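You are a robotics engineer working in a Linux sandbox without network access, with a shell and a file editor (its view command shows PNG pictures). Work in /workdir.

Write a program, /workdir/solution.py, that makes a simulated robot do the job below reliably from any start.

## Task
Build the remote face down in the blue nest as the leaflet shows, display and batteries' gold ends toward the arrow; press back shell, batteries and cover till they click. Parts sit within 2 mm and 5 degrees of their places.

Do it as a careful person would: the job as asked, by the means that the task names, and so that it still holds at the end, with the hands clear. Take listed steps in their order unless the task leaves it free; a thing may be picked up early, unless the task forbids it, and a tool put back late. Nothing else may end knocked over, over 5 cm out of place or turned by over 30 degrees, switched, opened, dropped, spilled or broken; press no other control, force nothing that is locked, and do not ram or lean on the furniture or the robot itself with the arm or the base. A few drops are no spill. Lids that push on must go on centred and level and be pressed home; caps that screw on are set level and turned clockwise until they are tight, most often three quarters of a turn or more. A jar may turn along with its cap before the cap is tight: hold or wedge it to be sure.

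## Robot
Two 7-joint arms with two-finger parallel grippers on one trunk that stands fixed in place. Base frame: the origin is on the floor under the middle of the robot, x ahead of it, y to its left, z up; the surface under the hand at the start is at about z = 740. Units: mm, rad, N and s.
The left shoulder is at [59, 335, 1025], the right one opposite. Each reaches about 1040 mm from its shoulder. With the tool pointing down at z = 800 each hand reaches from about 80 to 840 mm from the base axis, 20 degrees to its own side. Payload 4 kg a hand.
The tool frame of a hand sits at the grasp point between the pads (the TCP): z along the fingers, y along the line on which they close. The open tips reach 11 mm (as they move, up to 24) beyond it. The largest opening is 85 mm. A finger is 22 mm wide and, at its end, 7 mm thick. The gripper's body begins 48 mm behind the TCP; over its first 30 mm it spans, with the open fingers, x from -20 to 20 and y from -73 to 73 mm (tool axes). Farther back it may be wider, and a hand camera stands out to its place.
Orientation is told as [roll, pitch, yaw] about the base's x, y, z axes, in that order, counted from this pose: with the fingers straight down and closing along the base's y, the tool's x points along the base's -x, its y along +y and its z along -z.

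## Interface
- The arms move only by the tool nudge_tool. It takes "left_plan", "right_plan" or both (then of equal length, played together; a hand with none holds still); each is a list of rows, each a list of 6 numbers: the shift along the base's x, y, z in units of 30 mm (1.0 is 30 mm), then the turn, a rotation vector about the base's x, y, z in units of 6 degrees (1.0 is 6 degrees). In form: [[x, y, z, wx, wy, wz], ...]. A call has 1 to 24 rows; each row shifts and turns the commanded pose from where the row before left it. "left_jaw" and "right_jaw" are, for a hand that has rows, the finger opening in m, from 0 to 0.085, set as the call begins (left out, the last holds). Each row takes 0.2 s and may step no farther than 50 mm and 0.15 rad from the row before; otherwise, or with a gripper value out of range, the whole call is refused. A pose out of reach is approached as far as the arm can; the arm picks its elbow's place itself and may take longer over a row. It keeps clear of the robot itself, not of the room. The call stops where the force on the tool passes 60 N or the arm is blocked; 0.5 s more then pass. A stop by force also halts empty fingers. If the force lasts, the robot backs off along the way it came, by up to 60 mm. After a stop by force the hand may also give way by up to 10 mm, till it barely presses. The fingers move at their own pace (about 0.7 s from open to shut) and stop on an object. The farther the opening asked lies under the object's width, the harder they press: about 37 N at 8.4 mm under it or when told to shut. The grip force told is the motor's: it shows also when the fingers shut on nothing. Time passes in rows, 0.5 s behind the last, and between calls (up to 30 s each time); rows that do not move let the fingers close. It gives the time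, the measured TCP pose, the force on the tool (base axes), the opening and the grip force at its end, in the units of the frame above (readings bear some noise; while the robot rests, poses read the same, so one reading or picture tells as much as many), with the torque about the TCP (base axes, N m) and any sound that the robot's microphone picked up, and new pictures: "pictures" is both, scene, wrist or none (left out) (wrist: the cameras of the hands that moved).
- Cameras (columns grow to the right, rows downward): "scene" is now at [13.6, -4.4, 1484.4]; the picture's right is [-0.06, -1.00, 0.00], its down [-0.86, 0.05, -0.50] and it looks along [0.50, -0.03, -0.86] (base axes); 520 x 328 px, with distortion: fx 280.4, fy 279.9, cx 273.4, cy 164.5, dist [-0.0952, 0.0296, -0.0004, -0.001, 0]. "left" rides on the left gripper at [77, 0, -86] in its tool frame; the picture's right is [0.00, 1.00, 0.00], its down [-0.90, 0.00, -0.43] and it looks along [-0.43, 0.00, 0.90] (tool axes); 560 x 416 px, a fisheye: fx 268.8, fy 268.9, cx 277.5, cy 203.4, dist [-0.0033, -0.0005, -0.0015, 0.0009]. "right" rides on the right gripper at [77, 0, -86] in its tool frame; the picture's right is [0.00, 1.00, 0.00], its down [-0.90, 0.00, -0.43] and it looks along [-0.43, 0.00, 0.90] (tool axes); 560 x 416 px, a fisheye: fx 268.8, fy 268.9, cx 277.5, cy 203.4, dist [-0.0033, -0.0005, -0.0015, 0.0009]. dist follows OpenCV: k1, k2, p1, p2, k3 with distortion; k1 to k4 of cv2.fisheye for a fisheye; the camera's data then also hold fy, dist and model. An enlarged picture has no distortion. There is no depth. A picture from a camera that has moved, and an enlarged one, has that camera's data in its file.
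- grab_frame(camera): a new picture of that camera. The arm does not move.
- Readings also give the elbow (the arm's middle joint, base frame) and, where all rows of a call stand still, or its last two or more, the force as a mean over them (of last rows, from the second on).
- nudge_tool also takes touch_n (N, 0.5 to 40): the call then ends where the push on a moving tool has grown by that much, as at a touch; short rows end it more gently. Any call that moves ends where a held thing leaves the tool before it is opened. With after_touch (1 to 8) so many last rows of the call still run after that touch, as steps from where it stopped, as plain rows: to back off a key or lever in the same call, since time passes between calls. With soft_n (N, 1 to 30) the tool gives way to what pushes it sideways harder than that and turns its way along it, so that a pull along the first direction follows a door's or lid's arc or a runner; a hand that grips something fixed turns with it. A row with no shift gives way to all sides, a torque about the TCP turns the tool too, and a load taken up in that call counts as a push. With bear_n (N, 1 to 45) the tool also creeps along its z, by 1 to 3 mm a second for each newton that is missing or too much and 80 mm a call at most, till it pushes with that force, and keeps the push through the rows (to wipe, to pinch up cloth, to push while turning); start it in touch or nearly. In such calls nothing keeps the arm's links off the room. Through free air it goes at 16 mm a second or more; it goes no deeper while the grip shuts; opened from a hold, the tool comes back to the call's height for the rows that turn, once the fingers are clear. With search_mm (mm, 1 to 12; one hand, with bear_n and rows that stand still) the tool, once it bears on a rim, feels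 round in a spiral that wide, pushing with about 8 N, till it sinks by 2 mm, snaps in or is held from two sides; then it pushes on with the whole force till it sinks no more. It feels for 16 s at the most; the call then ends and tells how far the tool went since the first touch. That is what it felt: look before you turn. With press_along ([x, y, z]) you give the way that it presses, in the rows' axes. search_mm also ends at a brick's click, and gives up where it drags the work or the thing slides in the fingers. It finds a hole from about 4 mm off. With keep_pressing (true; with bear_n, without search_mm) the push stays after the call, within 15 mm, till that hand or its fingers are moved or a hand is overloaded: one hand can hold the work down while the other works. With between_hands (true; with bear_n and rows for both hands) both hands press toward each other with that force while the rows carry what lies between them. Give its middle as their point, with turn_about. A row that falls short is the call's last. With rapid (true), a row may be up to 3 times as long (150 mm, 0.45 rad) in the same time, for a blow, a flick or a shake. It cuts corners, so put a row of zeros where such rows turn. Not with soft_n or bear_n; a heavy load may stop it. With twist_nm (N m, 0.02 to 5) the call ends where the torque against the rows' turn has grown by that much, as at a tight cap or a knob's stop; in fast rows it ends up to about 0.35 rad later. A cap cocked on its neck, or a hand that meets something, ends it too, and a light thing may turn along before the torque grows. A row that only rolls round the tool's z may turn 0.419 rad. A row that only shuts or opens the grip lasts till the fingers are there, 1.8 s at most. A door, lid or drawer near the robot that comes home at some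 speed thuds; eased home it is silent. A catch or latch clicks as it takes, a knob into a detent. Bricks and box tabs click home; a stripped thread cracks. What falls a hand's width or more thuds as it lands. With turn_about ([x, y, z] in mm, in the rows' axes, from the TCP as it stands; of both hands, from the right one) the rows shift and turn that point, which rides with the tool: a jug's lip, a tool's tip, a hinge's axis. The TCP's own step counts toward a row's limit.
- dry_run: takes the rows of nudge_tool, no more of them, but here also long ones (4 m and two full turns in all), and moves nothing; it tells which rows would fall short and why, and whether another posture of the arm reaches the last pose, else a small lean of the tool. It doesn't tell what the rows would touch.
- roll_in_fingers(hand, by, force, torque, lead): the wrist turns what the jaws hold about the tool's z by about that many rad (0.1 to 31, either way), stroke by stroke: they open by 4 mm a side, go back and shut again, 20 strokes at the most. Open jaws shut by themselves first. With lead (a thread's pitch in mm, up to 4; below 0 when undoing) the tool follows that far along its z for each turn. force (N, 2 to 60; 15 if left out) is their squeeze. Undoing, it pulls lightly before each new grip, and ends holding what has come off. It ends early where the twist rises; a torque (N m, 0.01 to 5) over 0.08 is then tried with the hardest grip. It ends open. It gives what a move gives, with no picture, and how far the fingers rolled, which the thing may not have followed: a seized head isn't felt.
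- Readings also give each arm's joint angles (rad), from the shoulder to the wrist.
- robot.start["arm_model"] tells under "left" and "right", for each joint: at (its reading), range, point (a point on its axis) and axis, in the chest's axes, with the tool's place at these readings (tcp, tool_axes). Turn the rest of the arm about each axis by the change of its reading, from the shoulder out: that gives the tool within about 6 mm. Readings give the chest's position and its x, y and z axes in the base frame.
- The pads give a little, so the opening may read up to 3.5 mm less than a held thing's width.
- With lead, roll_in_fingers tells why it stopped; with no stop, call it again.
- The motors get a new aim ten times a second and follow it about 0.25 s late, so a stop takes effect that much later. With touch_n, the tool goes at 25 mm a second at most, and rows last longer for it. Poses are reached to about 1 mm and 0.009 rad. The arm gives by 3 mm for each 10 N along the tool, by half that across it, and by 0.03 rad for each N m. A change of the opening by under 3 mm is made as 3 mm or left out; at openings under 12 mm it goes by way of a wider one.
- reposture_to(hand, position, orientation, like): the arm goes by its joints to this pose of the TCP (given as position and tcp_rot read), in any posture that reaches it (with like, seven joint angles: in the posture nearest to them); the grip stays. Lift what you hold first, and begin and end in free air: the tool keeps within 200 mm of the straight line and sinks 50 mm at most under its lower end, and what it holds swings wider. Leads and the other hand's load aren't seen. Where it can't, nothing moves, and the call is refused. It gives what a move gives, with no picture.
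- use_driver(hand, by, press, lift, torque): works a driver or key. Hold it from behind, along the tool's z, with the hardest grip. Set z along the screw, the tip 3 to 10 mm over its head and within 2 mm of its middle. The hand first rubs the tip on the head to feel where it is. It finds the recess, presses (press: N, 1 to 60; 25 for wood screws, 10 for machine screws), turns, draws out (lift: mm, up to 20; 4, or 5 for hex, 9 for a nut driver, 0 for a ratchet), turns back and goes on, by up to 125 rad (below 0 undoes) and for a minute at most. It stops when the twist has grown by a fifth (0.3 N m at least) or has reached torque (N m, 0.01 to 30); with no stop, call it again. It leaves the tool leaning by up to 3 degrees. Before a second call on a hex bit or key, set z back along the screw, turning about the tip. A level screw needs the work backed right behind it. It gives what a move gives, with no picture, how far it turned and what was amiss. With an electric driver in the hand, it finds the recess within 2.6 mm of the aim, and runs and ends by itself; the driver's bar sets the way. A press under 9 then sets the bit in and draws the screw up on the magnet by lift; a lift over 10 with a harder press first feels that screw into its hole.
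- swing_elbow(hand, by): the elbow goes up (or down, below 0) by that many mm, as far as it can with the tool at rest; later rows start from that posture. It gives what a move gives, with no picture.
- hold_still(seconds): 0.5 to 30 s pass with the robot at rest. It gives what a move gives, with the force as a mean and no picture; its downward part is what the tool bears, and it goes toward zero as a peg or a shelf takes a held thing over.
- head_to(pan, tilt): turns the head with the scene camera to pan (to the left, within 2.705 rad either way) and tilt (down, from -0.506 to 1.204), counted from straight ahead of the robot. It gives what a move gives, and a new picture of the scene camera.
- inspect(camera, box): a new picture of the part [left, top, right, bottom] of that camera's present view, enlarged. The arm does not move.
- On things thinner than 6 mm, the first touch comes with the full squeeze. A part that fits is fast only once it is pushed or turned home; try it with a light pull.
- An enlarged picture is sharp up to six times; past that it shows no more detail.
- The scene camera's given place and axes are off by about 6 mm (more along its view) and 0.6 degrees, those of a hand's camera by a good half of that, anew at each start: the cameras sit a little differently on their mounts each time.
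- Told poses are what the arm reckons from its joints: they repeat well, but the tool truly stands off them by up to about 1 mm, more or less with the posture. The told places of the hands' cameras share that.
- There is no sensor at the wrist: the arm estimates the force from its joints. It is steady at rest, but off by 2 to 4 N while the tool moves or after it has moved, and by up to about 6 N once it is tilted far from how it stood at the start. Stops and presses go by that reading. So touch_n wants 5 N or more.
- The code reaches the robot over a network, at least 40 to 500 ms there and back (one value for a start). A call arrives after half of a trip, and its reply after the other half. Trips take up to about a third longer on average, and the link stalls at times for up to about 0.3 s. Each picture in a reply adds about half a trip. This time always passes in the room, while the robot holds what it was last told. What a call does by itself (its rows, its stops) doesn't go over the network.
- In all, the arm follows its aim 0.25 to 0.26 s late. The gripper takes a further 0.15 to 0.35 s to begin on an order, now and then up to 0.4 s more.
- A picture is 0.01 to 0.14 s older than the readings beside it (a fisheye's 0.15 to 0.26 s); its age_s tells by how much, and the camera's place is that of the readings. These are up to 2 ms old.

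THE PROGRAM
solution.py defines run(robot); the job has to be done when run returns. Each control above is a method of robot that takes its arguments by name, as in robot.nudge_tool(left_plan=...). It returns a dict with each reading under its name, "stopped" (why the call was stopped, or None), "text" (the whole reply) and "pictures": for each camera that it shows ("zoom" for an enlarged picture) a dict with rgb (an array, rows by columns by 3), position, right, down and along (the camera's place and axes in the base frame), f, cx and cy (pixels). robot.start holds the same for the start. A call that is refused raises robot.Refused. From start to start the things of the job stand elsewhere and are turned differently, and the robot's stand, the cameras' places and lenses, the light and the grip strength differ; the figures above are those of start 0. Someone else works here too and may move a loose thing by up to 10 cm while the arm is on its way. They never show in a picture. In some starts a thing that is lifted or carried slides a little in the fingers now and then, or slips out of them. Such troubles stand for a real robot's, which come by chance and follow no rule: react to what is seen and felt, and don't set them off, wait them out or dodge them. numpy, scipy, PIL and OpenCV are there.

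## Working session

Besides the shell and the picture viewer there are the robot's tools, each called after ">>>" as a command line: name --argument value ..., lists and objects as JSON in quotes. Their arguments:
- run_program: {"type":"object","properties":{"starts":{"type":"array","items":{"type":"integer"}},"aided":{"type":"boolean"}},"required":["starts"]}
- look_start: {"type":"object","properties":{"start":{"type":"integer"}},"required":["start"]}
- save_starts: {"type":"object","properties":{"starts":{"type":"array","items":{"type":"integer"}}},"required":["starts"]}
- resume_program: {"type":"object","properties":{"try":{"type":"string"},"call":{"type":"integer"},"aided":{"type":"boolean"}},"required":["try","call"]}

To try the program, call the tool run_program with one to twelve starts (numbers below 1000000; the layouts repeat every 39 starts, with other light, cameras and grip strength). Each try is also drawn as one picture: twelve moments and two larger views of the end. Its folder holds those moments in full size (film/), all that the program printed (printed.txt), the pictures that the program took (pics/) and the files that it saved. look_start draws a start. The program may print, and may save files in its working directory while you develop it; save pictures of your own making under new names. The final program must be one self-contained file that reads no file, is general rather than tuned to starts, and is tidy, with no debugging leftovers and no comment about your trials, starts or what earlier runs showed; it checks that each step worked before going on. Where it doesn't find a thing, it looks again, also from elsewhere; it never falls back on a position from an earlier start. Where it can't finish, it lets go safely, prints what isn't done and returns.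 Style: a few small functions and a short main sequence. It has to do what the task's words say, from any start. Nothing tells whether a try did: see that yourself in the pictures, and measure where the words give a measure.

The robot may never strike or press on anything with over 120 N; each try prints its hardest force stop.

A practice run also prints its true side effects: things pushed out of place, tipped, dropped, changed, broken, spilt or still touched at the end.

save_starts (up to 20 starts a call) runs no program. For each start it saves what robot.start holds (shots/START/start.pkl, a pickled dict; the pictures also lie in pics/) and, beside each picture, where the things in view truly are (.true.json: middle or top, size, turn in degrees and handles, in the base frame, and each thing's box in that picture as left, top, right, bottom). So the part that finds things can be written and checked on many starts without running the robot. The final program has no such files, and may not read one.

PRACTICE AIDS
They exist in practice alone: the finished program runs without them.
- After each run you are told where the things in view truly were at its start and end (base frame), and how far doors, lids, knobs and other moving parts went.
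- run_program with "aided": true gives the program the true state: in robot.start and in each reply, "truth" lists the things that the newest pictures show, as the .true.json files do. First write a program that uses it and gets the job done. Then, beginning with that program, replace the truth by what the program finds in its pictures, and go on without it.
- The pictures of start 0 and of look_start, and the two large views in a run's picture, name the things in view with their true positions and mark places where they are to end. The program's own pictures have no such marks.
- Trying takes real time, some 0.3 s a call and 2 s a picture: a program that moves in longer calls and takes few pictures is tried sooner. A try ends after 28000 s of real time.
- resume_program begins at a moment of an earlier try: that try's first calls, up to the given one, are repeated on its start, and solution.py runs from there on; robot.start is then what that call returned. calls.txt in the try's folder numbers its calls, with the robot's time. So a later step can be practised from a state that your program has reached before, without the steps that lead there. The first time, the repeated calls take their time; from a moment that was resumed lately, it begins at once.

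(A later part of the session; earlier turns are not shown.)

View /workdir/runs/086_start286/film.png

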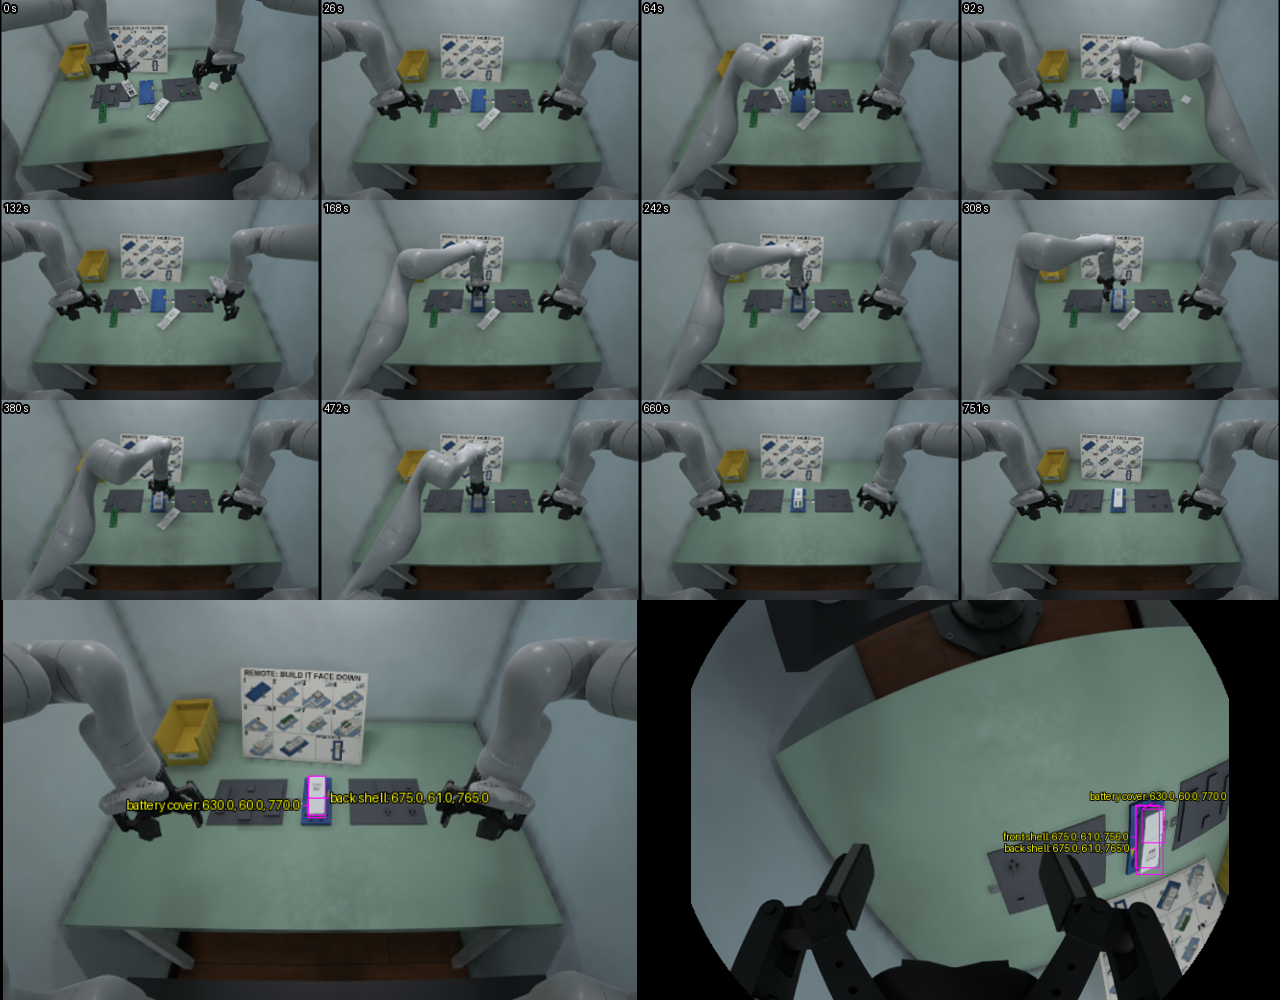

